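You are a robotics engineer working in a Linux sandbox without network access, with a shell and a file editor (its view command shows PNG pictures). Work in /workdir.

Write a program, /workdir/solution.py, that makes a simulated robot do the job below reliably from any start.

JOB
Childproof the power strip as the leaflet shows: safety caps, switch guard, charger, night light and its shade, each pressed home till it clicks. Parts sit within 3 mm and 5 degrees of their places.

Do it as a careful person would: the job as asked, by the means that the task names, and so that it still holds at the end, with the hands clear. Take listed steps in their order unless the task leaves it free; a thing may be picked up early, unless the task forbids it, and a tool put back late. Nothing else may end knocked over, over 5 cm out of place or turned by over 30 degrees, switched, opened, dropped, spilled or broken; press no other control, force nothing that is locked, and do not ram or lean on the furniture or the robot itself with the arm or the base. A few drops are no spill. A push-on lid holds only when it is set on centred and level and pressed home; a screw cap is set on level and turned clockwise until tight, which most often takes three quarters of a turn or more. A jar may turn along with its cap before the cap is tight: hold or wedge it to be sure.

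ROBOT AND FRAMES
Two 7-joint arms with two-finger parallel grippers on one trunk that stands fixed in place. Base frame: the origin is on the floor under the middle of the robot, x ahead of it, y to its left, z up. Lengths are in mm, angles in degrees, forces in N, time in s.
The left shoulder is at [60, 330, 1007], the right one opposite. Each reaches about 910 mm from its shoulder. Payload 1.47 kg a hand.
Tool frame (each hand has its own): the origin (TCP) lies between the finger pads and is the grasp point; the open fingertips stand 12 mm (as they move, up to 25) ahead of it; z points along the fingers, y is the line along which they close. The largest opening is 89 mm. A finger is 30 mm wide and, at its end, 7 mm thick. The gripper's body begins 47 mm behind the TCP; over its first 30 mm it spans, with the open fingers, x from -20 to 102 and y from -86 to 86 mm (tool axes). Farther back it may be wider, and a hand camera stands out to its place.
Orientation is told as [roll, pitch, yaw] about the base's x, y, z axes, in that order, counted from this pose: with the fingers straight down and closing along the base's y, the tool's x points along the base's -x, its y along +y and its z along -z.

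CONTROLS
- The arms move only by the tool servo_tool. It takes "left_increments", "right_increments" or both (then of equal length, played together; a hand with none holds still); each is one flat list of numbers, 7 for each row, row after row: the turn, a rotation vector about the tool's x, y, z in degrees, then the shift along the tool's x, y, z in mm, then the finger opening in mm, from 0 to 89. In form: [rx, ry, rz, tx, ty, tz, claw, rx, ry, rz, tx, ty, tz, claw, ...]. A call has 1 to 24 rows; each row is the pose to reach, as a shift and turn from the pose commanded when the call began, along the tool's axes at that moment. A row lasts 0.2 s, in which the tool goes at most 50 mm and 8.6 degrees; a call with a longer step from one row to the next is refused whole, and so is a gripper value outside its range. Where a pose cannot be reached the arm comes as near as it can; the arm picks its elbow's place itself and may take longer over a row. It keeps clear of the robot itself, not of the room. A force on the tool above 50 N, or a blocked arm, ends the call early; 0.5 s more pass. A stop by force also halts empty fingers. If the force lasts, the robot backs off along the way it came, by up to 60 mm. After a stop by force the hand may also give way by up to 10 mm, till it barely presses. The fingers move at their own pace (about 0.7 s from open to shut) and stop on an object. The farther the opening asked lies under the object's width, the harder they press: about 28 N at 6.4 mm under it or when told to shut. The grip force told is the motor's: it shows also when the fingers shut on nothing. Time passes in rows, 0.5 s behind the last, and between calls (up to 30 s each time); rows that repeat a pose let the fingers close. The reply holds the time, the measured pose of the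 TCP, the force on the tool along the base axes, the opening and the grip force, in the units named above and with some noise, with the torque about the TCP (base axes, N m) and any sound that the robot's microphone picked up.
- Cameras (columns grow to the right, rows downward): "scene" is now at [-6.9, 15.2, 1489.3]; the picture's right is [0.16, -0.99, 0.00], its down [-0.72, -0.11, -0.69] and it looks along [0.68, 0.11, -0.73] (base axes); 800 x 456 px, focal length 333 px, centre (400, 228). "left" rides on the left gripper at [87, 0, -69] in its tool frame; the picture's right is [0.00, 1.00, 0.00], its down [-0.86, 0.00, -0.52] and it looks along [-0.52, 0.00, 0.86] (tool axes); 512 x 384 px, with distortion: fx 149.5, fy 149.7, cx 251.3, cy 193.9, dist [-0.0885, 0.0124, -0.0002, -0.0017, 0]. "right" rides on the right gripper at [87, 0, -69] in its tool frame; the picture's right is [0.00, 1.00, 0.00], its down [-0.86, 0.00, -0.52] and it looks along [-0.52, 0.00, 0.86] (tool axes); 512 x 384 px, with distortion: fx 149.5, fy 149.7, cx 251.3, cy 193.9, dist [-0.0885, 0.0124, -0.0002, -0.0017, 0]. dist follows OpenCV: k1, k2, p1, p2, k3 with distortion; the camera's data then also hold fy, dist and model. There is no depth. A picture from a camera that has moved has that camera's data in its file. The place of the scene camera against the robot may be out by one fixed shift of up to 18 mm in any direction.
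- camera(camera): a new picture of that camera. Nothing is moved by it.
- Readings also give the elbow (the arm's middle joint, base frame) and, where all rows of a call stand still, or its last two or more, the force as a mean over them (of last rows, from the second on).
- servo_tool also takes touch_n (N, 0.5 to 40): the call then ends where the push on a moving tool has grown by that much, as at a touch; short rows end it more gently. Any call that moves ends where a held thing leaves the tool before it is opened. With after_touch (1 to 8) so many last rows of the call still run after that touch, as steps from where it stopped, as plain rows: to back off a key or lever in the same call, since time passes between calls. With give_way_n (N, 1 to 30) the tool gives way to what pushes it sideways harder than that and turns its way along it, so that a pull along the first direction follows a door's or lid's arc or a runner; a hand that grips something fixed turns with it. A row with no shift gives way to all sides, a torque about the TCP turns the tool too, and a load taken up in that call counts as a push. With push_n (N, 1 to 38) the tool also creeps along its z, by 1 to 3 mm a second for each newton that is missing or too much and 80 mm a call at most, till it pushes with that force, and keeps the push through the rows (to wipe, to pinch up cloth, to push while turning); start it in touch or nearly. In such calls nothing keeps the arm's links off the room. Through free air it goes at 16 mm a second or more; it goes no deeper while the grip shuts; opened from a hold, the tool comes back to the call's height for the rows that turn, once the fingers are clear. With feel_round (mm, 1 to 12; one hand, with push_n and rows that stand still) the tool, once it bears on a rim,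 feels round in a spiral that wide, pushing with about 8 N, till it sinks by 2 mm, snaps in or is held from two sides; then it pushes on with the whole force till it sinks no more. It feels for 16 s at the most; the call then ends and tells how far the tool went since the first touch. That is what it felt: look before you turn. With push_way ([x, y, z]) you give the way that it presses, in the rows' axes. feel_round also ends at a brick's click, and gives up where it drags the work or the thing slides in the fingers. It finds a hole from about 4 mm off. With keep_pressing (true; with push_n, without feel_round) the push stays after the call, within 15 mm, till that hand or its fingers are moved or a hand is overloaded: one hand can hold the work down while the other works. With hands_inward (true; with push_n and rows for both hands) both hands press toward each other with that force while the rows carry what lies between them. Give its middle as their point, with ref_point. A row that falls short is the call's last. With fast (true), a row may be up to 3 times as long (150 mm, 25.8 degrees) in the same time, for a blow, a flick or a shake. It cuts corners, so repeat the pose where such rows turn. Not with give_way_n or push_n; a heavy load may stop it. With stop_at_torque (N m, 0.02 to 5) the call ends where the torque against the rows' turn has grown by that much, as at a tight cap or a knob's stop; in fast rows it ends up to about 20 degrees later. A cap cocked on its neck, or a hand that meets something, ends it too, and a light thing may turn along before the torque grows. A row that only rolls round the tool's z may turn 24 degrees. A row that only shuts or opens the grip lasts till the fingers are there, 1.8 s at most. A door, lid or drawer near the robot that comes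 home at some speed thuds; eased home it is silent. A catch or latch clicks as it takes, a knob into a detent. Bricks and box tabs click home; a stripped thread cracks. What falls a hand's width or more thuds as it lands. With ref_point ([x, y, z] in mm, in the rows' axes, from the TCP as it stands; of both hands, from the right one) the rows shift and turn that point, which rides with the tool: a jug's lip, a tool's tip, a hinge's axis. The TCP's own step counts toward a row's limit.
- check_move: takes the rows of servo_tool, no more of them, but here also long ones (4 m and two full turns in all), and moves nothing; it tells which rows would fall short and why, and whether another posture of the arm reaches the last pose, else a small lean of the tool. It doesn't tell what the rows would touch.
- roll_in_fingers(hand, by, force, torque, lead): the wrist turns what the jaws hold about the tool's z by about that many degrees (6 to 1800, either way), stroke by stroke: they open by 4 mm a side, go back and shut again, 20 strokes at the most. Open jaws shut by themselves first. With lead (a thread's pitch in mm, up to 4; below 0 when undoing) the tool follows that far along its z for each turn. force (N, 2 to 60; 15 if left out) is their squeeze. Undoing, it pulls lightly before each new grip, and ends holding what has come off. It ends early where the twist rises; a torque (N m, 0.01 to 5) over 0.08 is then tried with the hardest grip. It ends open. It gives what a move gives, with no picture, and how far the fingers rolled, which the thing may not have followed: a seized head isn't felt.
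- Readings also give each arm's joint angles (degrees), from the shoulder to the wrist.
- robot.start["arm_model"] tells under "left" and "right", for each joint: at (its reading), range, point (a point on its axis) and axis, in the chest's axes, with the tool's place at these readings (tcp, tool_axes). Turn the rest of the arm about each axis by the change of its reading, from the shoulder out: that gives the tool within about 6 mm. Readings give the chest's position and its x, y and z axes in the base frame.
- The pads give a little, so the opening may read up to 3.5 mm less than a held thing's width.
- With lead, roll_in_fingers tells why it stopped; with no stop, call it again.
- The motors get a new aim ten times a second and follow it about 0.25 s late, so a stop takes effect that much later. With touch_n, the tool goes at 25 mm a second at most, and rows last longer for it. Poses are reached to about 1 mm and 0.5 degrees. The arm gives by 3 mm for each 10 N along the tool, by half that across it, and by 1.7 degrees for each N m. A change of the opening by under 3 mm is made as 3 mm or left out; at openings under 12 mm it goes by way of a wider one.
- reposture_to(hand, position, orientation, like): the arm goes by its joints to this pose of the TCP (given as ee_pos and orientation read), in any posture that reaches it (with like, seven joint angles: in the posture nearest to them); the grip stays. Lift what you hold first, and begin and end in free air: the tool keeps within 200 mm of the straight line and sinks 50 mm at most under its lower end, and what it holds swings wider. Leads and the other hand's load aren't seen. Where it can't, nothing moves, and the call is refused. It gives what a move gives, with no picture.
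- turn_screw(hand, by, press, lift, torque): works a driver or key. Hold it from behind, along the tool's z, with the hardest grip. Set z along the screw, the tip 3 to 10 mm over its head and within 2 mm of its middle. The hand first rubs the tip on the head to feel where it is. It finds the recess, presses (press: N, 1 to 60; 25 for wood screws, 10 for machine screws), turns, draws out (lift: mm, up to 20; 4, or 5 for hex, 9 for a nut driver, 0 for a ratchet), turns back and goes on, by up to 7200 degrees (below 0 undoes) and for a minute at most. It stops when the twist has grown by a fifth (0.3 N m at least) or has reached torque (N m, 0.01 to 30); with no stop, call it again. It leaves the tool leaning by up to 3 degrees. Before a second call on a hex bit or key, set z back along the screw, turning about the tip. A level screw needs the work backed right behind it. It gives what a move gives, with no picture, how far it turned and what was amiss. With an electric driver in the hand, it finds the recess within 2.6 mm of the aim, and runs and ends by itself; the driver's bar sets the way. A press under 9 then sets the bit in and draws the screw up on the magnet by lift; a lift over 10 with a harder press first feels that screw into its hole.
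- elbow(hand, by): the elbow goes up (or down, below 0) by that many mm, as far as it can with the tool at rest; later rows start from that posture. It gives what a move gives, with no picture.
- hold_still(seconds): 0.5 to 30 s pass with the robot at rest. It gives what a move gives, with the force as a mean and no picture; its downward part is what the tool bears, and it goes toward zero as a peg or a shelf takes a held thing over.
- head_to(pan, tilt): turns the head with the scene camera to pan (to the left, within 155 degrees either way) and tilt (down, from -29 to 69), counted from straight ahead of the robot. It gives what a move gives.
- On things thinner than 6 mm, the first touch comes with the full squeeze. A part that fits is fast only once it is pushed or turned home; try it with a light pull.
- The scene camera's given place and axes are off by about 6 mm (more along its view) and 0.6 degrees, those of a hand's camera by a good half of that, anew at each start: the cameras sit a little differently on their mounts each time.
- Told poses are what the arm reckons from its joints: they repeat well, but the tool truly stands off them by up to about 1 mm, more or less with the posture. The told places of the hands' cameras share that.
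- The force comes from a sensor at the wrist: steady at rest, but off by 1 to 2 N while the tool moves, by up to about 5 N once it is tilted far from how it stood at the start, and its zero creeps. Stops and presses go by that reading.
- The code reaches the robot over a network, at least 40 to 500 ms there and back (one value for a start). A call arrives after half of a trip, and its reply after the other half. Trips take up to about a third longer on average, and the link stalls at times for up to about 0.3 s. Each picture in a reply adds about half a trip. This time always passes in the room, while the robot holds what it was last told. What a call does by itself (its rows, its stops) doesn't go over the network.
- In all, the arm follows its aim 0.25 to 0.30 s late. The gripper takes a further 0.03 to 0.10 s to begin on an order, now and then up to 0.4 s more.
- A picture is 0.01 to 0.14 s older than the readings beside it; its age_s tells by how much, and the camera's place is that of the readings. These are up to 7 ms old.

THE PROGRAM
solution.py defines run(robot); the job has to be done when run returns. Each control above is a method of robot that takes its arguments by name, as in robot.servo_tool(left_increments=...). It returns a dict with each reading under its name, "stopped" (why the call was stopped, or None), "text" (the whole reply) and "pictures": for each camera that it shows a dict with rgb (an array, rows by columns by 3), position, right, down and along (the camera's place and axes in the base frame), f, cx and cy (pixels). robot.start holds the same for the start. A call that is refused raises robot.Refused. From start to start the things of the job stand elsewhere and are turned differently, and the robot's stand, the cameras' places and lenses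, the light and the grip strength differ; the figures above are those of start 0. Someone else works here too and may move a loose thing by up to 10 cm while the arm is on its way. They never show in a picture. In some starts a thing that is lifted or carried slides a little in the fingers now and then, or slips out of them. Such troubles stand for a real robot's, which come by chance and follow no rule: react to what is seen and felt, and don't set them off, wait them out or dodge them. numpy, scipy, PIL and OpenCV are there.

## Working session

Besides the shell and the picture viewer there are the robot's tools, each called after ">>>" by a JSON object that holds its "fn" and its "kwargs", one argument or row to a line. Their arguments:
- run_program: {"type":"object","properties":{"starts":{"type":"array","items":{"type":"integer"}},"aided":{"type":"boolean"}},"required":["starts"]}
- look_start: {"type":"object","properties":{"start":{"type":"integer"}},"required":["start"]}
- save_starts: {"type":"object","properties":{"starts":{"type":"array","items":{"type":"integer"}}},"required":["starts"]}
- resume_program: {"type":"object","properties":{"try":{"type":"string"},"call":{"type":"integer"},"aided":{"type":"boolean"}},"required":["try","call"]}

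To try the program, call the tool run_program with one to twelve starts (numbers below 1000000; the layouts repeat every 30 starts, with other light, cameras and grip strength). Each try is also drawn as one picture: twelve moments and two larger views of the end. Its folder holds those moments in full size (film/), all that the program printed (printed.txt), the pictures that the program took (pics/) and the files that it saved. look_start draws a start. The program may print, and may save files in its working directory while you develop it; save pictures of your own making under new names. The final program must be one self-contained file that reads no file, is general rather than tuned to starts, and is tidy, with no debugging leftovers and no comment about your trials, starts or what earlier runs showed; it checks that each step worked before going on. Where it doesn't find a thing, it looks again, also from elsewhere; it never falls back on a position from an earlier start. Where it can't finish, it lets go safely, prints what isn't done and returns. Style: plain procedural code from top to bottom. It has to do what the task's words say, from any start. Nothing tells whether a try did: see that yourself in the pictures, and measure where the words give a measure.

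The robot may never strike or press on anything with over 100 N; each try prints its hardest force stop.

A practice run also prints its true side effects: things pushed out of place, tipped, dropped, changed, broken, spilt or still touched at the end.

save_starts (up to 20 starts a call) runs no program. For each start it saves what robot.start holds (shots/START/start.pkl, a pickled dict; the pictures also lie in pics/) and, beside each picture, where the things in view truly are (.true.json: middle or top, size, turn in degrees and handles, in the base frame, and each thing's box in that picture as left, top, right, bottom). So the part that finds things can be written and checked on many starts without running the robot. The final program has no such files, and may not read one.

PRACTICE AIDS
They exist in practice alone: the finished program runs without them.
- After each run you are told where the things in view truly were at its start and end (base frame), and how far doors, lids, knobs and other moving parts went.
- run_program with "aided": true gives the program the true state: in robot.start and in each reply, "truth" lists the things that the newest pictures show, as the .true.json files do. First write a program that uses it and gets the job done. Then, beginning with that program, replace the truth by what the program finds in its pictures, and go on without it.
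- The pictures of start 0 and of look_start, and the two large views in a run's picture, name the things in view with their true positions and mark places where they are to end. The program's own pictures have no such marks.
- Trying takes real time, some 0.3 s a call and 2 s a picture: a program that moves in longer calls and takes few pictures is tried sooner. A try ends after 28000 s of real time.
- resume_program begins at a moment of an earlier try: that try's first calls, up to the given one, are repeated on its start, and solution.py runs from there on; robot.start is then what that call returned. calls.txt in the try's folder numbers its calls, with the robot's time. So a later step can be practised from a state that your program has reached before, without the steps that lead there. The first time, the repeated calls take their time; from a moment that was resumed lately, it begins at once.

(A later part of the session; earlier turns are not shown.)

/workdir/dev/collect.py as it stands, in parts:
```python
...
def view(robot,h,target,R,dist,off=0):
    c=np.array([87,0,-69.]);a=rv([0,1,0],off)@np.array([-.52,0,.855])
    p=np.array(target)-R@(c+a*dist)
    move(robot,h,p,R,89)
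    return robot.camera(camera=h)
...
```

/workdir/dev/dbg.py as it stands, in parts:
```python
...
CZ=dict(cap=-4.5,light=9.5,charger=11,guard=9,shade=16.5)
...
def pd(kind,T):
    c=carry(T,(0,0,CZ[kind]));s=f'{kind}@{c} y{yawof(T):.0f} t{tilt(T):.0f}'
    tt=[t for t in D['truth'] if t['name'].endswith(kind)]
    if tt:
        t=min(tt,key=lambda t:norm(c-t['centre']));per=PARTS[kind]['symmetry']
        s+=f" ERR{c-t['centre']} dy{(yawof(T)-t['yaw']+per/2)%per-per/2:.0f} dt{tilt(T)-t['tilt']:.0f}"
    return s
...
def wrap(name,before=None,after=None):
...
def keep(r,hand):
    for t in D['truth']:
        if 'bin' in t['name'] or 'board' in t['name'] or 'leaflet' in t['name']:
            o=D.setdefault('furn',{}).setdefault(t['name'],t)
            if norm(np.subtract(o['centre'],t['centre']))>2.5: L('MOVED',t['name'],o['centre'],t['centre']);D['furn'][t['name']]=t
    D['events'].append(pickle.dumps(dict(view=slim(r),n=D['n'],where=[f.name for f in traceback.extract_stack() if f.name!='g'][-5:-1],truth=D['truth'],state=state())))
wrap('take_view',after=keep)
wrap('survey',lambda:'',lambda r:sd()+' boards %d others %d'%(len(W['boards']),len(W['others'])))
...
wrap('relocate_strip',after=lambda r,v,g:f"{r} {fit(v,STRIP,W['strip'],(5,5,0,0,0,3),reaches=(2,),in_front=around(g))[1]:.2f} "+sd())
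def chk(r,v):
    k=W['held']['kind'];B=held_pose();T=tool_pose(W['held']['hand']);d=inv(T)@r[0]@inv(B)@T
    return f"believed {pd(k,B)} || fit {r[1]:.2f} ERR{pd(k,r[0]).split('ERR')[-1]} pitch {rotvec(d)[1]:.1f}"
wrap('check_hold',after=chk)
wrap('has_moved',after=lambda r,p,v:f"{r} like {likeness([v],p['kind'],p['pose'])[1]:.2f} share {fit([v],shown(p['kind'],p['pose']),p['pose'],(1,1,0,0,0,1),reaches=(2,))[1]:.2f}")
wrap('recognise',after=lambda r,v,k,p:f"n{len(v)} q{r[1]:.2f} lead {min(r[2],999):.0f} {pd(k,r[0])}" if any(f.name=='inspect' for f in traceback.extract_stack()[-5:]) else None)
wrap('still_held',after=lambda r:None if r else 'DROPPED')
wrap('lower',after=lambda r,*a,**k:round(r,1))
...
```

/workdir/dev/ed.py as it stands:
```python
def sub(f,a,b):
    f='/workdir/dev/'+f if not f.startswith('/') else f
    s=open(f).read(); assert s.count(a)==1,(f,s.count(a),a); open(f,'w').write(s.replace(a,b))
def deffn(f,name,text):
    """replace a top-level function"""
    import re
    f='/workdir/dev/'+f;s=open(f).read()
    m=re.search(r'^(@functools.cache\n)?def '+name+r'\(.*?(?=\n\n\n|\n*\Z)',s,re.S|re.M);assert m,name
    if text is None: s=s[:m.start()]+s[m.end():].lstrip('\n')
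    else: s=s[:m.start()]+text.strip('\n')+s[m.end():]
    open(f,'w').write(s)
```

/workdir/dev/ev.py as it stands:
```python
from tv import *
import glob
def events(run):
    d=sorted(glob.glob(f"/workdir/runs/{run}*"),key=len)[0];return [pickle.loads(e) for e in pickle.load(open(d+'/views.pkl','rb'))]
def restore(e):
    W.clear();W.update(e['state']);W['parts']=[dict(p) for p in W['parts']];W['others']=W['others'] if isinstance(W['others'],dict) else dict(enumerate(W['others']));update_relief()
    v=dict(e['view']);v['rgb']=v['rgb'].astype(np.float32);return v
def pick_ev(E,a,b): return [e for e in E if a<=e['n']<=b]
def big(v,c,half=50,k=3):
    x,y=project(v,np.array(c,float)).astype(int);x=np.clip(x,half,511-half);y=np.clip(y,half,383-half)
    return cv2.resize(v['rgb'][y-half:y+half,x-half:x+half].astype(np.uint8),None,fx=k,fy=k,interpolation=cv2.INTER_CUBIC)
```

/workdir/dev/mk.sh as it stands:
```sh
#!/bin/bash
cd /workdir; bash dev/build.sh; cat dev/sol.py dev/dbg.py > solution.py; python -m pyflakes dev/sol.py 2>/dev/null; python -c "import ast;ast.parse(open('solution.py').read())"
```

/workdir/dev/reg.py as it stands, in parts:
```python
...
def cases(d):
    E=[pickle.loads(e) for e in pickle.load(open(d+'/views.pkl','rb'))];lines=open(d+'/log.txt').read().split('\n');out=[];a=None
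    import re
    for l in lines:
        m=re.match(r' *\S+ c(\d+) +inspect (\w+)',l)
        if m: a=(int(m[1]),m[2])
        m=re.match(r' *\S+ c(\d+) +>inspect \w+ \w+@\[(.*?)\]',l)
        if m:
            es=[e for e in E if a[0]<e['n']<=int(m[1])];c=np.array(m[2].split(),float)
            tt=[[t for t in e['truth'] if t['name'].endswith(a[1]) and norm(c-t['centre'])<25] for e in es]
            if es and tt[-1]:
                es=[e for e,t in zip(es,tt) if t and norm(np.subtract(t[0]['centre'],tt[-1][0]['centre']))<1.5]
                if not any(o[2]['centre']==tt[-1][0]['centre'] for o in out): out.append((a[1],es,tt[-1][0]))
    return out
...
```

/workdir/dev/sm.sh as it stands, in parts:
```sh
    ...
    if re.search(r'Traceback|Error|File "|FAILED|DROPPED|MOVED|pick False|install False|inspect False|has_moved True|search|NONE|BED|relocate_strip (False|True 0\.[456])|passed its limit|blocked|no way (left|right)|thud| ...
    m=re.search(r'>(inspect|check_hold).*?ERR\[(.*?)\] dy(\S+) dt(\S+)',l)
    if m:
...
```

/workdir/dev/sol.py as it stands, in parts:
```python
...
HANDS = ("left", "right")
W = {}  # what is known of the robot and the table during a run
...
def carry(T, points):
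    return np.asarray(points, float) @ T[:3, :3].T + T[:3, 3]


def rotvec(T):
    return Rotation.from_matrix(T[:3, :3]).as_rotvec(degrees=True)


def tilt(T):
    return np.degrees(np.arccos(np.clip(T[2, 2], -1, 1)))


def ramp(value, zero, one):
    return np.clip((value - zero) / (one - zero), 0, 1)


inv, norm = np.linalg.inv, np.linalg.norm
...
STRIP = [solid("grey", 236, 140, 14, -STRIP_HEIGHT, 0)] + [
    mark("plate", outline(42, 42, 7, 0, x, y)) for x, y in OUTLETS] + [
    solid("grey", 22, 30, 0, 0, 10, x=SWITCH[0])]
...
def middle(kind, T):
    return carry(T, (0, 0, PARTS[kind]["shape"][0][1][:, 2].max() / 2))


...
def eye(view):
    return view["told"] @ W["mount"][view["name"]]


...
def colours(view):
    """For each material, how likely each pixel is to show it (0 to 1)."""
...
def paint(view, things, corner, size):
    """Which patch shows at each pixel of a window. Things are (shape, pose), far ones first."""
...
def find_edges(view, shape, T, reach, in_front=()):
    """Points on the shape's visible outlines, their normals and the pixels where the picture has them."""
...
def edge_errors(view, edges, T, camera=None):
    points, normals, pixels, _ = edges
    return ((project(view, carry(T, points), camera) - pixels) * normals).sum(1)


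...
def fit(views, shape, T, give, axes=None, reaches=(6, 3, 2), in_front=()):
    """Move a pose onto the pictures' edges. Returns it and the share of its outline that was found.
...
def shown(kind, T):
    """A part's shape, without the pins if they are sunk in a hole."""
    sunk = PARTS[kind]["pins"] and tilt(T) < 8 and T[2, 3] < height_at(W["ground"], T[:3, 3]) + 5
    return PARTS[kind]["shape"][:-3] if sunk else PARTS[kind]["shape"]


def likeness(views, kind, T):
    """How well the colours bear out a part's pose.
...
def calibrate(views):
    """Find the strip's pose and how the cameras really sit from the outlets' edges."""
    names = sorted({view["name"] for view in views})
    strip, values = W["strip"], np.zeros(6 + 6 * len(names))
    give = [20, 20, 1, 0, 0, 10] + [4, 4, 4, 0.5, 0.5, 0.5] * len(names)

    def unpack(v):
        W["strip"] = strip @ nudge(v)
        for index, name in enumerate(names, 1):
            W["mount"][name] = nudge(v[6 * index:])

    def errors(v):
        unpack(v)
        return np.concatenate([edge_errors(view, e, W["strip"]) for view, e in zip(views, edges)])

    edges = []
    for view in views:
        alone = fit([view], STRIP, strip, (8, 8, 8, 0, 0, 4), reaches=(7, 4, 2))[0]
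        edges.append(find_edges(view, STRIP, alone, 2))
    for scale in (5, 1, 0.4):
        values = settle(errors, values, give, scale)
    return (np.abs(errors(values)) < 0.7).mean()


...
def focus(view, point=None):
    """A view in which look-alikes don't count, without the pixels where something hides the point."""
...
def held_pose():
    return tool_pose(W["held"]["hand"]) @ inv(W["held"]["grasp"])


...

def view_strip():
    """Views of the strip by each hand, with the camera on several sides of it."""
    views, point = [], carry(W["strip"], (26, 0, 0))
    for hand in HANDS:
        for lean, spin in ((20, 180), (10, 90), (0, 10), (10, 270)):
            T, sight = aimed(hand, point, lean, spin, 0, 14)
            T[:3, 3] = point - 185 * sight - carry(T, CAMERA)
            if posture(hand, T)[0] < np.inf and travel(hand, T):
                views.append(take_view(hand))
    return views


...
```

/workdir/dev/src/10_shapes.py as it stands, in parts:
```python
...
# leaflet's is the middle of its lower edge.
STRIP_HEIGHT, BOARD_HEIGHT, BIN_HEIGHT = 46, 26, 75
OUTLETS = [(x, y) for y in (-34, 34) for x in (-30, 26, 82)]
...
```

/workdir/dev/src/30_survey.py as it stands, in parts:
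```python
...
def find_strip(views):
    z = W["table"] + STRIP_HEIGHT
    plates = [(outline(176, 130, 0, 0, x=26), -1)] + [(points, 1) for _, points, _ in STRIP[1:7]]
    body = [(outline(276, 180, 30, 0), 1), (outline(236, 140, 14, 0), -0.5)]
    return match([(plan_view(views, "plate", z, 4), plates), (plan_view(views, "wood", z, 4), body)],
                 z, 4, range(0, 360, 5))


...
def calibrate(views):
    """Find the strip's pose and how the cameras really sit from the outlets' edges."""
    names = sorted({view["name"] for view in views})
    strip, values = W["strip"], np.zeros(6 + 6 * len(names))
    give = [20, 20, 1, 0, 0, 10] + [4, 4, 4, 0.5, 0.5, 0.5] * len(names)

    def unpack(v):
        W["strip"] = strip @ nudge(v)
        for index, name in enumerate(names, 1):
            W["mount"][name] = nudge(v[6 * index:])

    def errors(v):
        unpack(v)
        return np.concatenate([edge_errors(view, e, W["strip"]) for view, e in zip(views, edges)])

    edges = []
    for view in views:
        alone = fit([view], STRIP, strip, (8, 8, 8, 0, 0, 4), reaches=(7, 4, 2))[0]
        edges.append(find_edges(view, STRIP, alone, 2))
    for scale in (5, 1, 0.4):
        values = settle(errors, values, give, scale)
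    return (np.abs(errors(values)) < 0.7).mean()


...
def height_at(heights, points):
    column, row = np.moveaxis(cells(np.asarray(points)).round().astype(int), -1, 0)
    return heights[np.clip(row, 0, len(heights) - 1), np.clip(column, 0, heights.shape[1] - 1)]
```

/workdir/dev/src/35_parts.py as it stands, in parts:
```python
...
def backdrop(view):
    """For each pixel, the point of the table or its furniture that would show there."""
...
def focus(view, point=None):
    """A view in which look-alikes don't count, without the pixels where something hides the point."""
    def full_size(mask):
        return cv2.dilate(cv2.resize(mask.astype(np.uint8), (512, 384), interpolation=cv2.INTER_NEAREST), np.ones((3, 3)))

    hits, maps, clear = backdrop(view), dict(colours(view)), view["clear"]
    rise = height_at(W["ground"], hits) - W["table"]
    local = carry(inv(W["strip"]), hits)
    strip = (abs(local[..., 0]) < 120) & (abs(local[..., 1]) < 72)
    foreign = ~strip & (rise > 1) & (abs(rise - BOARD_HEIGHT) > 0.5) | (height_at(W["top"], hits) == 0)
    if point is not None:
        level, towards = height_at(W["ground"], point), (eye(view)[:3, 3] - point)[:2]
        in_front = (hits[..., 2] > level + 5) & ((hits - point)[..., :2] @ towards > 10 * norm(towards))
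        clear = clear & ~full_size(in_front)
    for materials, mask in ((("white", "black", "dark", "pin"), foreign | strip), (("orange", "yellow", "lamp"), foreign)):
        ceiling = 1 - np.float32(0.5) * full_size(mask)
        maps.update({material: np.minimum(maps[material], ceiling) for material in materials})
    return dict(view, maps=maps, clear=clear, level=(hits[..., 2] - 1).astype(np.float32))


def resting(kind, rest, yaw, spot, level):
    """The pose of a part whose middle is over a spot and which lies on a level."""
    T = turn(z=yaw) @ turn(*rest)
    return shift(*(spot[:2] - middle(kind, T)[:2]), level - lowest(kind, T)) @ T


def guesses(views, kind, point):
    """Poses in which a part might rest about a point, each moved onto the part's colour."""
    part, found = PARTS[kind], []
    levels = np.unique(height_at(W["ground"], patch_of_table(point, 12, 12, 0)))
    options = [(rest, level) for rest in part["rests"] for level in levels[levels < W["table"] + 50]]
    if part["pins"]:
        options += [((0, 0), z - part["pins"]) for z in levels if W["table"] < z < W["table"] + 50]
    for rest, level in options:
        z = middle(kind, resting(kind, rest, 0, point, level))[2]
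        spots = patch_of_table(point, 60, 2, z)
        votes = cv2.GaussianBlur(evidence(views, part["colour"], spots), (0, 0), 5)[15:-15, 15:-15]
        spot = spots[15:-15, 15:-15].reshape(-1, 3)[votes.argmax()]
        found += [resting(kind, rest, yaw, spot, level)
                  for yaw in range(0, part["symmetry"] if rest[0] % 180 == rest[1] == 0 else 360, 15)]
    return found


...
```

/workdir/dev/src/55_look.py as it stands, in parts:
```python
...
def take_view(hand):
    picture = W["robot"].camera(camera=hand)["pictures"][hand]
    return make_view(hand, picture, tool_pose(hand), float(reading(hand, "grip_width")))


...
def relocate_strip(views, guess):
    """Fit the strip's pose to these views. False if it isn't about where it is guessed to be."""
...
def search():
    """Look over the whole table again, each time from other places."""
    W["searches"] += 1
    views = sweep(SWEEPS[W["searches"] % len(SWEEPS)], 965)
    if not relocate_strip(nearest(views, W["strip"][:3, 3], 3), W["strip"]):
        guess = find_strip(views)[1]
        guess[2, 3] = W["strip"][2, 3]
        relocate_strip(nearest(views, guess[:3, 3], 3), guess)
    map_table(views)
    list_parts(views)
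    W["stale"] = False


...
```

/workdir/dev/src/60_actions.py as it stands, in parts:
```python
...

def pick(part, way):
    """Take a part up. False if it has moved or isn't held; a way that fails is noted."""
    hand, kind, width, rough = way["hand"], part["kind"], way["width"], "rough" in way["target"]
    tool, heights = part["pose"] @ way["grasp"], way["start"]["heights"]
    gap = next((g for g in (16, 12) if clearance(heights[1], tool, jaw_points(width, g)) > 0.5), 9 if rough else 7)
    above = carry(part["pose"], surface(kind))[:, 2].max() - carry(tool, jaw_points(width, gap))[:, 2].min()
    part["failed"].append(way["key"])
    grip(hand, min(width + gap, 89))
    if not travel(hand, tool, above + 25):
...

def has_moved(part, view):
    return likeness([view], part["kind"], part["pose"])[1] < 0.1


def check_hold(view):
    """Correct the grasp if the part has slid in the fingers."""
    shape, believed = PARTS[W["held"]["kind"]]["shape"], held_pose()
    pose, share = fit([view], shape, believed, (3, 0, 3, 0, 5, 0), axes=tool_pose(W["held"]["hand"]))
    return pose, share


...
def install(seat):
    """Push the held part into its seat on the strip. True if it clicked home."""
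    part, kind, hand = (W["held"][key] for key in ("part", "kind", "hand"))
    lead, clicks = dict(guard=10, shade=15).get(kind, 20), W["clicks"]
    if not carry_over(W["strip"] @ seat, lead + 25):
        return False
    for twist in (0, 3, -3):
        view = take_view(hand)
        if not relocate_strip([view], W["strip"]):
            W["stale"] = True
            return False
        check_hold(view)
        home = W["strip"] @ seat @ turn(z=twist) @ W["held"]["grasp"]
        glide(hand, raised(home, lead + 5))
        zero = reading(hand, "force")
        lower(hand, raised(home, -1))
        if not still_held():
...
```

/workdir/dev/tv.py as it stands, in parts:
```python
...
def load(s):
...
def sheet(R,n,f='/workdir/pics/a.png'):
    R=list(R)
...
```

```bash
cd /workdir/dev; cat > t29.py <<'E'
# calibration variants, judged by the inspections' errors
from ev import *
from reg import cases
import sol,inspect as I,os,re
from multiprocessing import Pool
SRC=I.getsource(sol.calibrate)
VAR={'now':(None,None,786),'z.3':('[20, 20, 1, 0, 0, 10]','[20, 20, 0.3, 0, 0, 10]',786.3),'z0':('[20, 20, 1, 0, 0, 10]','[20, 20, 0, 0, 0, 10]',786.3),'z0b':('[20, 20, 1, 0, 0, 10]','[20, 20, 0, 0, 0, 10]',786.6)}
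def work(d):
    E=[pickle.loads(e) for e in pickle.load(open(d+'/views.pkl','rb'))];C=cases(d);out={}
    S=[e for e in E if 'survey' in e['where'] and 'search' not in e['where']];st=[e for e in E if 'survey' not in e['where']][0]
    for name,(a,b,z) in VAR.items():
        exec(SRC.replace(a,b) if a else SRC,sol.__dict__)
        V=[restore(e) for e in S];restore(st);W['mount']={h:np.eye(4) for h in HANDS};W['strip']=W['strip'].copy();W['strip'][2,3]=z
        V=[v for v,e in zip(V,S) if 'view_strip' in e['where'] or norm(eye(v)[:3,3]-W['strip'][:3,3])<300]
        q=sol.calibrate(V);M=dict(W['mount']);zz=W['strip'][2,3];errs=[]
        for k,es,t in C:
            if len(es)<2: continue
            vs=[restore(e) for e in es[:4]];W['mount']=M;P=min([p['pose'] for p in W['parts'] if p['kind']==k],key=lambda P:norm(P[:3,3]-t['centre']))
            if abs(tilt(P)-t['tilt'])>4: continue
            vs=[focus(v,middle(k,P)) for v in vs];P=fit(vs,shown(k,P),P,(8,8,.5,0,0,10))[0];errs.append(norm((carry(P,(0,0,CZ[k]))-t['centre'])[:2]))
        out[name]=(q,zz,errs,[np.r_[M[h][:3,3],rotvec(M[h])] for h in HANDS])
    return out
ds=[d for d in sorted(glob.glob('/workdir/runs/01[789]*')+glob.glob('/workdir/runs/02*')) if os.path.exists(d+'/views.pkl')][-int(sys.argv[1]):]
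R=Pool(2).map(work,ds,1)
for d,r in zip(ds,R): print(d[14:],' | '.join('%s q%.2f z%.1f e%.2f/%.1f'%(n,v[0],v[1],np.mean(v[2]),max(v[2])) for n,v in r.items()))
for n in VAR: e=np.concatenate([r[n][2] for r in R]);print(n,len(e),e.mean().round(2),np.sqrt((e**2).mean()).round(2),(e>1.8).sum())
print(np.array([m for r in R for m in r['z0'][3]]))
E
time python t29.py 8
```

```text
017_start2 now q1.00 z786.3 e0.54/1.1 | z.3 q1.00 z786.3 e0.54/1.1 | z0 q1.00 z786.3 e0.53/1.1 | z0b q1.00 z786.6 e0.52/1.1
017_start5 now q1.00 z786.9 e0.54/1.1 | z.3 q1.00 z786.7 e0.56/1.1 | z0 q1.00 z786.3 e0.61/1.1 | z0b q1.00 z786.6 e0.57/1.1
018_start0 now q1.00 z786.2 e0.68/1.5 | z.3 q1.00 z786.3 e0.67/1.5 | z0 q1.00 z786.3 e0.67/1.5 | z0b q1.00 z786.6 e0.65/1.5
018_start1 now q0.95 z784.9 e2.38/8.3 | z.3 q0.95 z785.7 e2.09/6.9 | z0 q0.95 z786.3 e1.95/6.6 | z0b q0.94 z786.6 e1.89/6.7
018_start11 now q1.00 z786.0 e0.51/0.9 | z.3 q1.00 z786.1 e0.52/0.9 | z0 q1.00 z786.3 e0.53/0.9 | z0b q1.00 z786.6 e0.56/0.9
018_start3 now q1.00 z784.9 e2.21/11.2 | z.3 q1.00 z785.5 e2.05/11.4 | z0 q1.00 z786.3 e1.93/11.7 | z0b q1.00 z786.6 e1.93/11.8
018_start7 now q1.00 z786.0 e0.55/1.1 | z.3 q1.00 z786.1 e0.53/1.1 | z0 q1.00 z786.3 e0.52/1.1 | z0b q1.00 z786.6 e0.55/1.2
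018_start9 now q1.00 z787.8 e0.86/1.2 | z.3 q1.00 z787.2 e0.86/1.3 | z0 q1.00 z786.3 e0.89/1.4 | z0b q1.00 z786.6 e0.88/1.4
now 76 1.06 1.89 8
z.3 76 1.0 1.78 5
z0 76 0.98 1.78 4
z0b 76 0.96 1.78 2
[[ 0.82  2.9   2.72 -0.02 -0.17 -0.05]
 [-2.91  0.94  4.57 -0.02 -0.04 -0.24]
 [ 0.8   1.32  0.31  0.18 -0.32  0.07]
 [ 2.22  1.55  7.72 -0.23  0.19 -0.24]
 [-0.61 -1.4  -1.73 -0.34  0.36 -0.21]
 [ 0.81  2.04  5.32  0.16  0.36 -0.02]
 [-2.95  0.9   3.84 -0.39  0.24 -0.15]
 [ 2.27 -0.79 -0.22 -0.32  0.13  0.26]
 [ 0.3   2.72  2.83 -0.15  0.01 -0.16]
 [ 0.41  3.86  0.41  0.12 -0.23 -0.02]
 [-5.55 -4.16  0.28  0.18  0.44  0.12]
 [ 0.59  1.66 -2.86  0.21 -0.01 -0.37]
 [ 1.44  4.08  0.81 -0.09 -0.14  0.26]
 [ 2.24  1.01  7.61 -0.34  0.32 -0.01]
 [ 1.29  1.5   1.3  -0.08  0.29  0.17]
 [ 0.76  1.42  2.75 -0.5   0.46 -0.09]]
real	0m54.875s
user	1m38.189s
sys	0m1.878s
```

```bash
cd /workdir/dev; cat > t30.py <<'E'
from ev import *
from reg import cases
for run in sys.argv[1:]:
    d='/workdir/runs/'+run;E=events(run);print(run)
    S=[e for e in E if 'survey' in e['where'] and 'search' not in e['where']];st=[e for e in E if 'survey' not in e['where']][0]
    V=[restore(e) for e in S];restore(st)
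    for v,e in zip(V,S):
        if 'view_strip' in e['where'] or norm(eye(v)[:3,3]-W['strip'][:3,3])<300:
            P,s=fit([v],STRIP,W['strip'],(5,5,5,0,0,3),reaches=(3,2));ed=find_edges(v,STRIP,W['strip'],2);er=edge_errors(v,ed,W['strip'])
            print(' ',v['name'][0],eye(v)[:3,3].round(),'alone',(P-W['strip'])[:3,3],'share %.2f n %d rms %.2f'%(s,len(er),np.sqrt((er**2).mean())),[t['centre'][:2] for t in e['truth'] if 'strip' in t['name']])
    for k,es,t in cases(d):
        vs=[restore(e) for e in es[:4]];P=min([p['pose'] for p in W['parts'] if p['kind']==k],key=lambda P:norm(P[:3,3]-t['centre']));vs=[focus(v,middle(k,P)) for v in vs]
        o=[]
        for vv in [vs]+[[v] for v in vs]:
            Q,s=fit(vv,shown(k,P),P,(8,8,.5,0,0,10));o.append('%s%s %.2f'%(vv[0]['name'][0] if len(vv)==1 else '',(carry(Q,(0,0,CZ[k]))-t['centre']).round(1),s))
        print('  ',k,t['tilt'],' | '.join(o))
E
python t30.py 018_start1 018_start3
```

```text
018_start1
  l [730. 133. 995.] alone [0.82 0.19 1.32] share 1.00 n 314 rms 0.33 [[686.0, 132.0], [990.0, 211.0]]
  l [587. 134. 996.] alone [ 0.35  0.25 -0.49] share 1.00 n 353 rms 0.22 [[686.0, 132.0]]
  l [652. 137. 966.] alone [-0.05 -0.    0.11] share 1.00 n 394 rms 0.12 [[686.0, 132.0], [990.0, 211.0]]
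  l [620.  90. 957.] alone [0.19 0.43 0.05] share 1.00 n 379 rms 0.30 [[686.0, 132.0], [990.0, 211.0]]
  l [611. 135. 959.] alone [-0.22  0.83  0.04] share 1.00 n 379 rms 0.53 [[686.0, 132.0], [990.0, 211.0]]
  l [647. 189. 956.] alone [ 0.03 -0.01  0.19] share 1.00 n 379 rms 0.14 [[686.0, 132.0], [990.0, 211.0]]
  r [658. 122. 971.] alone [ 0.02 -0.19  0.  ] share 1.00 n 382 rms 0.15 [[686.0, 132.0], [990.0, 211.0]]
  r [669.  66. 959.] alone [-0.07 -0.29 -0.24] share 1.00 n 372 rms 0.24 [[686.0, 132.0], [990.0, 211.0]]
  r [607. 156. 960.] alone [-0.3  -0.82 -0.29] share 1.00 n 376 rms 0.51 [[686.0, 132.0], [990.0, 211.0]]
   cap 0 [ 1.6  0.6 -0.2] 0.81 | r[ 1.6  0.6 -0.1] 0.80 | r[ 1.1  0.8 -0.1] 0.91
   cap 16 [ 2.8  0.8 -0.9] 0.70 | l[ 2.8  1.  -0.6] 0.88 | l[ 1.5  0.3 -0.4] 0.79
   cap 55 [-4.9  6.8  0.1] 0.15 | l[-5.1  6.6  0.4] 0.18 | l[1.1 3.1 0.2] 0.32
   cap 0 [ 1.6  1.2 -0.2] 0.90 | l[ 1.6  1.2 -0.2] 0.90 | l[1.7 1.5 0. ] 0.91
   cap 57 [ 0.9  1.9 -0.3] 0.70 | l[ 0.5  1.6 -0.9] 0.91 | l[ 1.7  1.7 -0.5] 0.61
   cap 0 [0.8 1.4 0.1] 0.95 | l[ 0.9  1.4 -0.3] 0.90 | l[0.8 1.3 0.2] 1.00
   guard 0 [ 1.   0.3 -0.4] 0.90 | r[ 1.2  0.3 -0.5] 1.00 | r[ 0.5  0.2 -0.6] 0.85
   guard 0 [ 1.7  0.5 -0.6] 0.95 | r[ 1.7  0.7 -0.6] 1.00 | r[ 1.7  0.2 -0.6] 0.91
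   charger 0 [ 1.8 -0.6 -1.7] 0.57 | l[ 1.9  1.  -0.9] 0.56 | r[ 1.  -0.8 -1.6] 0.93 | r[ 2.3 -0.8 -1.7] 0.96 | r[ 1.2  0.5 -1.5] 0.98
   light 90 [ 0.5  1.2 -1.5] 0.69 | l[ 2.8  1.6 -1.4] 0.91 | l[ 0.4  1.  -1.7] 0.81
   light 48 [ 1.6  1.6 -0.5] 0.67 | l[ 3.   2.  -1.2] 0.83 | l[ 1.   0.8 -1.2] 0.91 | l[ 3.1  2.4 -1.6] 0.92 | l[ 1.2  1.1 -1.4] 0.84
   shade 0 [1.1 1.1 0.2] 0.92 | l[ 1.5  1.  -0.2] 1.00 | l[ 0.3  1.2 -0.1] 0.91
018_start3
  l [734. 136. 999.] alone [0.57 0.57 0.96] share 0.99 n 152 rms 0.23 [[602.0, 40.0], [919.0, 11.0]]
  l [593. 136. 999.] alone [-0.06  0.23  0.32] share 1.00 n 329 rms 0.16 [[602.0, 40.0], [919.0, 11.0]]
  r [ 589. -131. 1003.] alone [-0.16 -0.26  0.29] share 1.00 n 307 rms 0.13 [[602.0, 40.0], [919.0, 11.0]]
  l [622.  51. 969.] alone [0.03 0.11 0.25] share 1.00 n 387 rms 0.13 [[602.0, 40.0], [919.0, 11.0]]
  l [576.   6. 959.] alone [-0.2   0.95  0.3 ] share 1.00 n 368 rms 0.61 [[602.0, 40.0], [919.0, 11.0]]
  l [569.  56. 960.] alone [0.12 0.7  0.13] share 1.00 n 373 rms 0.44 [[602.0, 40.0], [919.0, 11.0]]
  l [619. 112. 957.] alone [ 0.19 -0.07  0.15] share 1.00 n 374 rms 0.17 [[602.0, 40.0], [919.0, 11.0]]
  r [616.  36. 973.] alone [0.01 0.06 0.04] share 1.00 n 381 rms 0.10 [[602.0, 40.0], [919.0, 11.0]]
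  r [627. -19. 963.] alone [-0.24 -0.15  0.18] share 1.00 n 370 rms 0.20 [[602.0, 40.0], [919.0, 11.0]]
  r [585.   7. 965.] alone [-0.11 -0.25  0.1 ] share 1.00 n 366 rms 0.20 [[602.0, 40.0], [919.0, 11.0]]
  r [569.  72. 964.] alone [ 0.04 -0.26 -0.15] share 1.00 n 370 rms 0.19 [[602.0, 40.0], [919.0, 11.0]]
   cap 0 [0.  0.2 0.8] 0.90 | l[0.3 0.2 0. ] 0.89 | l[-0.2 -0.8  0.3] 0.93
   cap 0 [ 1.3 -0.9  1. ] 0.76 | l[ 1.5 -1.   0.5] 0.86 | l[ 0.3 -0.1  0.5] 0.88
   cap 55 [-1.6  9.3 12. ] 0.43 | l[-1.5  9.1 11.8] 0.72 | l[-1.7  9.8 11.9] 0.20
   cap 57 [ 0.7 -0.   0.2] 0.78 | r[ 0.7 -0.   0.1] 0.89 | r[ 0.5 -0.   0.1] 0.59
   cap 0 [-0.1 -0.7  0.2] 0.84 | r[-0.1 -0.7  0.2] 0.84 | r[-0.2 -0.9  0.2] 0.85
   guard 0 [ 0.3 -0.6  0.1] 0.93 | r[ 0.5 -0.7 -0.1] 1.00 | r[-0.3 -0.6 -0.1] 0.87
   charger 77 [ 12.3  -7.4 -10.5] 0.30 | r[ 12.9  -7.1 -10.5] 0.45 | r[ 14.1  -4.6 -10.5] 0.11
   charger 90 [-10.4   4.6  -0.4] 0.41 | r[-10.4   4.5  -0.3] 0.56 | r[-17.7   8.6  -0.7] 0.90
   light 46 [ 1.1 -0.1 -0.1] 0.54 | l[ 1.6  1.2 -2.7] 0.80 | l[-1.  -3.6 -2.4] 0.92
   shade 0 [-0.3 -0.5  0.7] 0.94 | l[ 0.5 -0.9 -0. ] 1.00 | l[-1.1 -0.3  0.1] 1.00
```

```bash
cd /workdir/runs; grep -l DROPPED */log.txt; for f in $(grep -l DROPPED */log.txt); do grep -B9 -A8 DROPPED $f | sed 's/  */ /g' | cut -c1-200; done
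```

```text
017_start5/log.txt
018_start1/log.txt
 190.6 c92 >recognise n1 q0.89 lead 286 cap@[ 600.8 -175.7 761.9] y61 t0 ERR[0.8 0.3 0.9] dy-0 dt0
 194.0 c94 >recognise n2 q0.89 lead 298 cap@[ 600.7 -175.8 762.1] y61 t0 ERR[0.7 0.2 1.1] dy-0 dt0
 194.0 c94 >inspect True cap@[ 600.7 -175.8 762.1] y61 t0 ERR[0.7 0.2 1.1] dy-0 dt0 q0.89 sure True views 2
 194.0 c94 >plan GOAL right cost 1.9 lean 0>0 w34 to [626. 37.9 786.9]
 194.0 c94 pick 
 200.3 c97 >has_moved False like 0.91 share 0.91
 202.0 c99 . servo r {'touch_n': 4} [600.4, -175.7, 793.0] [-0.1, 0.1, -29.3] F [-0.2 0.4 -0.3] w 50.0 
 203.5 c99 >lower -0.2
 205.0 c101 . servo r {} [600.1, -176.2, 852.4] [-0.1, 0.0, -29.3] F [-0.3 -0.5 -0.3] w 0.0 2 (right hand): the held thing left the tool 
 210.1 c104 >still_held DROPPED
 210.1 c104 >pick False cap@[ 600.1 -176.3 781.5] y0 t180 ERR[ 0.1 -0.3 20.5] dy-61 dt180 w 27.9
 210.1 c104 inspect cap
 217.8 c108 >recognise n1 q0.95 lead 394 cap@[546.2 502.2 751.5] y33 t49 ERR[ 0.2 0.2 -0.5] dy0 dt-6
 221.0 c110 >recognise n2 q0.78 lead 999 cap@[546.2 502.2 752.9] y34 t55 ERR[0.2 0.2 0.9] dy1 dt-0
 221.0 c110 >inspect True cap@[546.2 502.2 752.9] y34 t55 ERR[0.2 0.2 0.9] dy1 dt-0 q0.78 sure True views 2
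 221.0 c110 >plan GOAL left cost 3.3 lean 55>0 w34 to [626. 93.9 786.9]
 221.0 c110 pick 
 227.6 c114 >has_moved False like 0.93 share 0.91
 431.3 c258 pick 
 438.7 c262 >has_moved False like 0.77 share 0.81
 440.2 c264 . servo l {'touch_n': 4} [789.0, 503.1, 772.4] [0.0, -14.9, 70.9] F [-0.3 0.6 -0.1] w 62.8 
 443.2 c264 >lower -0.4
 446.2 c266 >pick True light@[788.4 498.3 760. ] y-79 t90 ERR[ 0.4 1.3 -1. ] dy1 dt0 w 49.9
 446.2 c266 put_down 
 446.2 c267 . repos l {} [597.1, 538.5, 825.6] [-0.3, -14.9, 149.6] F [-0.4 1.5 0.6] w 0.0 stopped (left hand): the held thing left the tool 
 448.6 c267 >swing no way left [561.5 536.9 823.6]
 448.6 c267 >travel FAILED left [561.5 536.9 823.6] at [597.1 538.5 825.6]
 451.5 c269 >still_held DROPPED
 451.5 c269 inspect light
 456.8 c273 >recognise n1 q-0.71 lead 22 light@[645.5 516.9 766.5] y-1 t135 ERR[-36.5 2.9 4.5] dy-16 dt87
 456.8 c273 >recognise n1 q0.83 lead 0 light@[685.8 516.4 759.1] y17 t46 ERR[ 3.8 2.4 -2.9] dy2 dt-2
 456.8 c273 >recognise n1 q0.83 lead 0 light@[685.8 516.4 759.1] y17 t46 ERR[ 3.8 2.4 -2.9] dy2 dt-2
 456.8 c273 >recognise n1 q0.83 lead 0 light@[685.8 516.4 759.1] y17 t46 ERR[ 3.8 2.4 -2.9] dy2 dt-2
 456.8 c273 >find_parts ['light', '1.30 light@[685.8 516.4 759.1] y17 t46']
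 462.9 c276 >recognise n1 q0.77 lead 64 light@[683.3 514.7 761.4] y15 t48 ERR[ 1.3 0.7 -0.6] dy-0 dt0
 467.8 c279 >recognise n2 q0.66 lead 69 light@[683.8 516. 761.5] y14 t48 ERR[ 1.8 2. -0.5] dy-1 dt0
```

```bash
cd /workdir/dev; cat > t31.py <<'E'
from ev import *
R=[]
for run in ('017_start2','017_start5','018_start0','018_start1','018_start3','018_start7','018_start9','018_start11'):
    E=events(run);e=[e for e in E if 'install' in e['where']][-2];v=restore(e);R.append(big(v,carry(W['strip'],(10,0,0)),120,1.5))
sheet(R,4)
E
python t31.py
```

```text
(no output)
```

View /workdir/pics/a.png

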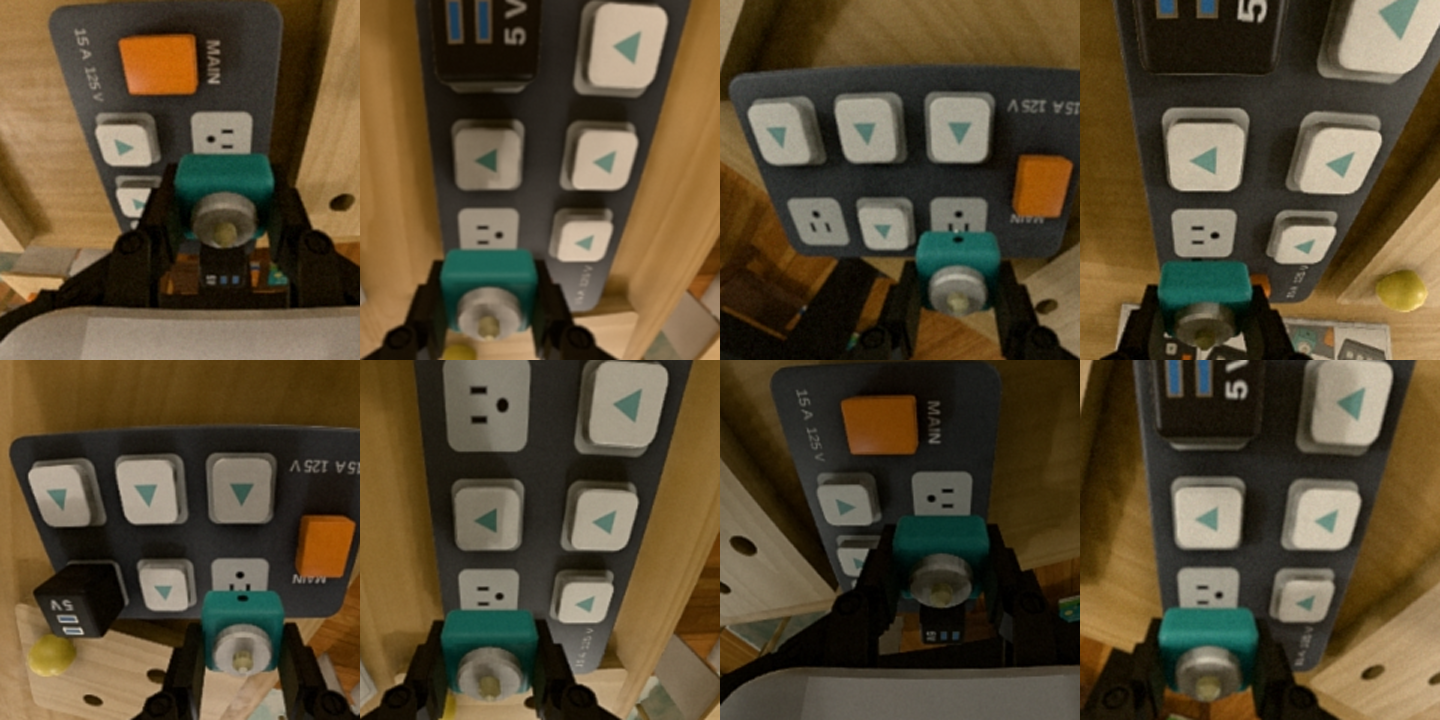

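```bash
cd /workdir/dev; python - <<'E'
from ed import *
sub('src/10_shapes.py','STRIP_HEIGHT, BOARD_HEIGHT, BIN_HEIGHT = 46, 26, 75','STRIP_HEIGHT, BOARD_HEIGHT, BIN_HEIGHT = 46.4, 26, 75')
sub('src/30_survey.py','give = [20, 20, 1, 0, 0, 10]','give = [20, 20, 0, 0, 0, 10]')
deffn('src/35_parts.py','focus','''def full_size(mask):
    return cv2.dilate(cv2.resize(np.uint8(mask), (512, 384), interpolation=cv2.INTER_NEAREST), np.ones((3, 3))) > 0


def telling_colours(view):
    """A view's colour maps, in which the furniture and the fitted parts don't count for a loose part."""
    hits, maps = backdrop(view), dict(colours(view))
    rise = height_at(W["ground"], hits) - W["table"]
    x, y, z = np.moveaxis(carry(inv(W["strip"]), hits), -1, 0)
    strip = (abs(x) < 120) & (abs(y) < 72)
    foreign = full_size(~strip & (rise > 1) & (abs(rise - BOARD_HEIGHT) > 0.5) | (height_at(W["top"], hits) == 0))
    for material in ("white", "black", "dark", "pin", "orange", "yellow", "lamp"):
        doubtful = foreign if material in ("orange", "yellow", "lamp") else foreign | full_size(strip)
        maps[material] = np.where(doubtful, np.minimum(maps[material], 0.5), maps[material])
    fitted = [(shown(part["kind"], part["pose"]), part["pose"]) for part in W["parts"] if part["seat"] is not None]
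    plates, taken = (cv2.dilate(paint(view, things, (0, 0), (512, 384))[0], np.ones((7, 7))) > 0
                     for things in ([(STRIP[1:-1], W["strip"])], [(STRIP[-1:], W["strip"])] + fitted))
    top = full_size((abs(x) < 110) & (abs(y) < 62) & (z > -1)) & ~taken
    bare = top & ~plates & (view["clear"] > 0)
    if bare.sum() > 300:
        green = cv2.GaussianBlur(view["rgb"][..., 1], (0, 0), 0.7)
        green /= np.median(green[bare]) + 1
        maps["white"] = np.where(bare, np.minimum(colours(view)["white"], ramp(green, 1.3, 1.8)), maps["white"])
        for material in ("black", "dark"):
            maps[material] = np.maximum(maps[material], top * ramp(green, 0.8, 0.55))
    return maps


def focus(view, point=None):
    """A view for finding loose parts, without the pixels where something hides the point."""
    hits, clear = backdrop(view), view["clear"]
    if point is not None:
        level, towards = height_at(W["ground"], point), (eye(view)[:3, 3] - point)[:2]
        in_front = (hits[..., 2] > level + 5) & ((hits - point)[..., :2] @ towards > 10 * norm(towards))
        clear = clear & ~full_size(in_front)
    if "telling" not in view:
        view["telling"] = telling_colours(view)
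    return dict(view, maps=view["telling"], clear=clear, level=(hits[..., 2] - 1).astype(np.float32))
''')
sub('src/35_parts.py','''    options = [(rest, level) for rest in part["rests"] for level in levels[levels < W["table"] + 50]]
    if part["pins"]:
        options += [((0, 0), z - part["pins"]) for z in levels if W["table"] < z < W["table"] + 50]''','''    levels = [z for z in levels if z < W["table"] + 50] or [W["strip"][2, 3]]
    options = [(rest, level) for rest in part["rests"] for level in levels]
    if part["pins"]:
        options += [((0, 0), level - part["pins"]) for level in levels if level > W["table"]]''')
f='src/60_actions.py'
deffn(f,'check_hold',None)
sub(f,'''        check_hold(view)
        seen''','''        seen''')
sub(f,'''        check_hold(view)
        home''','''        home''')
sub(f,'''        view = take_view(hand)
        if not relocate_strip([view], W["strip"]):''','''        if not relocate_strip([take_view(hand)], W["strip"]):''')
deffn(f,'has_moved',None)
sub(f,'def pick(part, way):','''def has_moved(part, view):
    kind, pose = part["kind"], part["pose"]
    seen, share = fit([view], shown(kind, pose), pose, (8, 8, 0, 0, 0, 10))
    return likeness([view], kind, pose)[1] < 0.1 or share > 0.6 and norm(middle(kind, seen) - middle(kind, pose)) > 4.5


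def pick(part, way):''')
sub('src/55_look.py','''        guess = find_strip(views)[1]
        guess[2, 3] = W["strip"][2, 3]
''','''        guess = find_strip(views)[1]
''')
f='dbg.py'
s=open('/workdir/dev/dbg.py').read();a=s.index('def chk(');b=s.index("wrap('has_moved'")
open('/workdir/dev/dbg.py','w').write(s[:a]+s[b:])
sub(f,"wrap('still_held'","wrap('carry_over',after=lambda r,*a:'believed '+pd(W['held']['kind'],held_pose()).split(' ERR')[0] if 0 else None)\nwrap('still_held'") if 0 else None
sub(f,"wrap('take_view',after=keep)","wrap('take_view',after=lambda r,h:keep(r,h) or (('held '+pd(W['held']['kind'],held_pose())) if W['held'] else None))")
E
sed -i 's/>(inspect|check_hold)/>(inspect|take_view)/' sm.sh; bash mk.sh; grep -n "float32" src/35_parts.py | head; python - <<'E'
import sys;sys.path.insert(0,'/workdir/dev')
from ev import *
R=[]
for run in ('017_start2','018_start3','018_start9','018_start11'):
    E=events(run);e=[e for e in E if 'install' in e['where']][-2];v=restore(e)
    for p in W['parts']:
        if p['kind'] in('charger','cap') and p['pose'][1,3]!=W['parts'][1]['pose'][1,3]: p['seat']=None
    t0=time.time();m=focus(v)['maps'];print(time.time()-t0,{k:str(m[k].dtype) for k in('white','black','pin')})
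    R+=[v['rgb'].astype(np.uint8)[:300,60:450],(np.dstack([m['white'],m['black'],m['black']*0])*255).astype(np.uint8)[:300,60:450]]
sheet(R,4)
E
```

```text
63:    return dict(view, maps=view["telling"], clear=clear, level=(hits[..., 2] - 1).astype(np.float32))
0.07729530334472656 {'white': 'float32', 'black': 'float32', 'pin': 'float32'}
0.06456422805786133 {'white': 'float32', 'black': 'float32', 'pin': 'float32'}
0.0616147518157959 {'white': 'float32', 'black': 'float32', 'pin': 'float32'}
0.06704211235046387 {'white': 'float32', 'black': 'float32', 'pin': 'float32'}
```

View /workdir/pics/a.png

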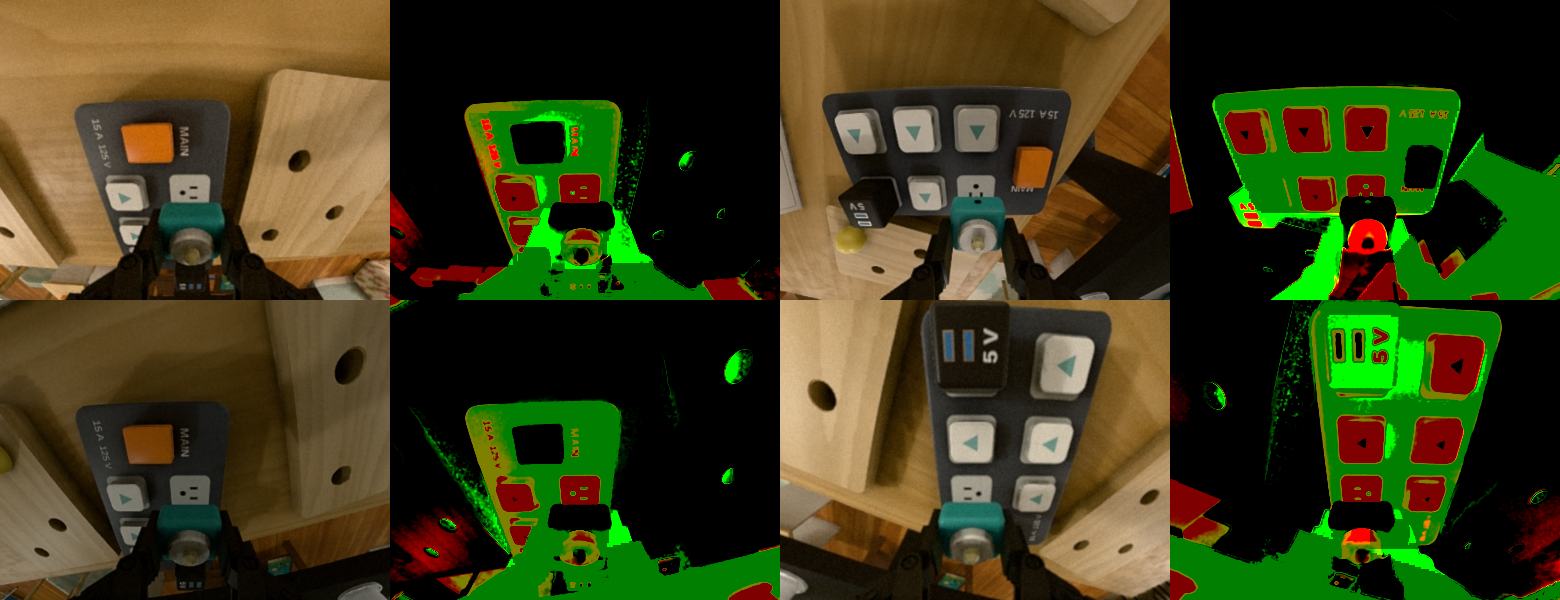

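```bash
cd /workdir/dev; python - <<'E'
from ed import *
sub('src/35_parts.py','''        green = cv2.GaussianBlur(view["rgb"][..., 1], (0, 0), 0.7)
        green /= np.median(green[bare]) + 1
        maps["white"] = np.where(bare, np.minimum(colours(view)["white"], ramp(green, 1.3, 1.8)), maps["white"])
        for material in ("black", "dark"):
            maps[material] = np.maximum(maps[material], top * ramp(green, 0.8, 0.55))''','''        smooth = cv2.GaussianBlur(view["rgb"], (0, 0), 1) + 3
        r, g, b = (smooth / np.median(smooth[bare], 0)).transpose(2, 0, 1)
        maps["white"] = np.where(bare, np.minimum(colours(view)["white"], ramp(g, 1.3, 1.8)), maps["white"])
        for material in ("black", "dark"):
            maps[material] = np.maximum(maps[material], top * ramp(g, 1.1, 0.8) * ramp(b / r, 0.92, 0.82))''')
E
bash mk.sh; python - <<'E'
import sys;sys.path.insert(0,'/workdir/dev')
from ev import *
R=[]
for run in ('017_start5','018_start3','018_start1','018_start11'):
    E=events(run);e=[e for e in E if 'install' in e['where']][-2];v=restore(e)
    for p in W['parts']:
        if p['kind'] in('charger',): p['seat']=None
    t0=time.time();m=focus(v)['maps']
    R+=[v['rgb'].astype(np.uint8)[:300,60:450],(np.dstack([m['white'],m['black'],m['black']*0])*255).astype(np.uint8)[:300,60:450]]
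sheet(R,4)
E
```

```text
(no output)
```

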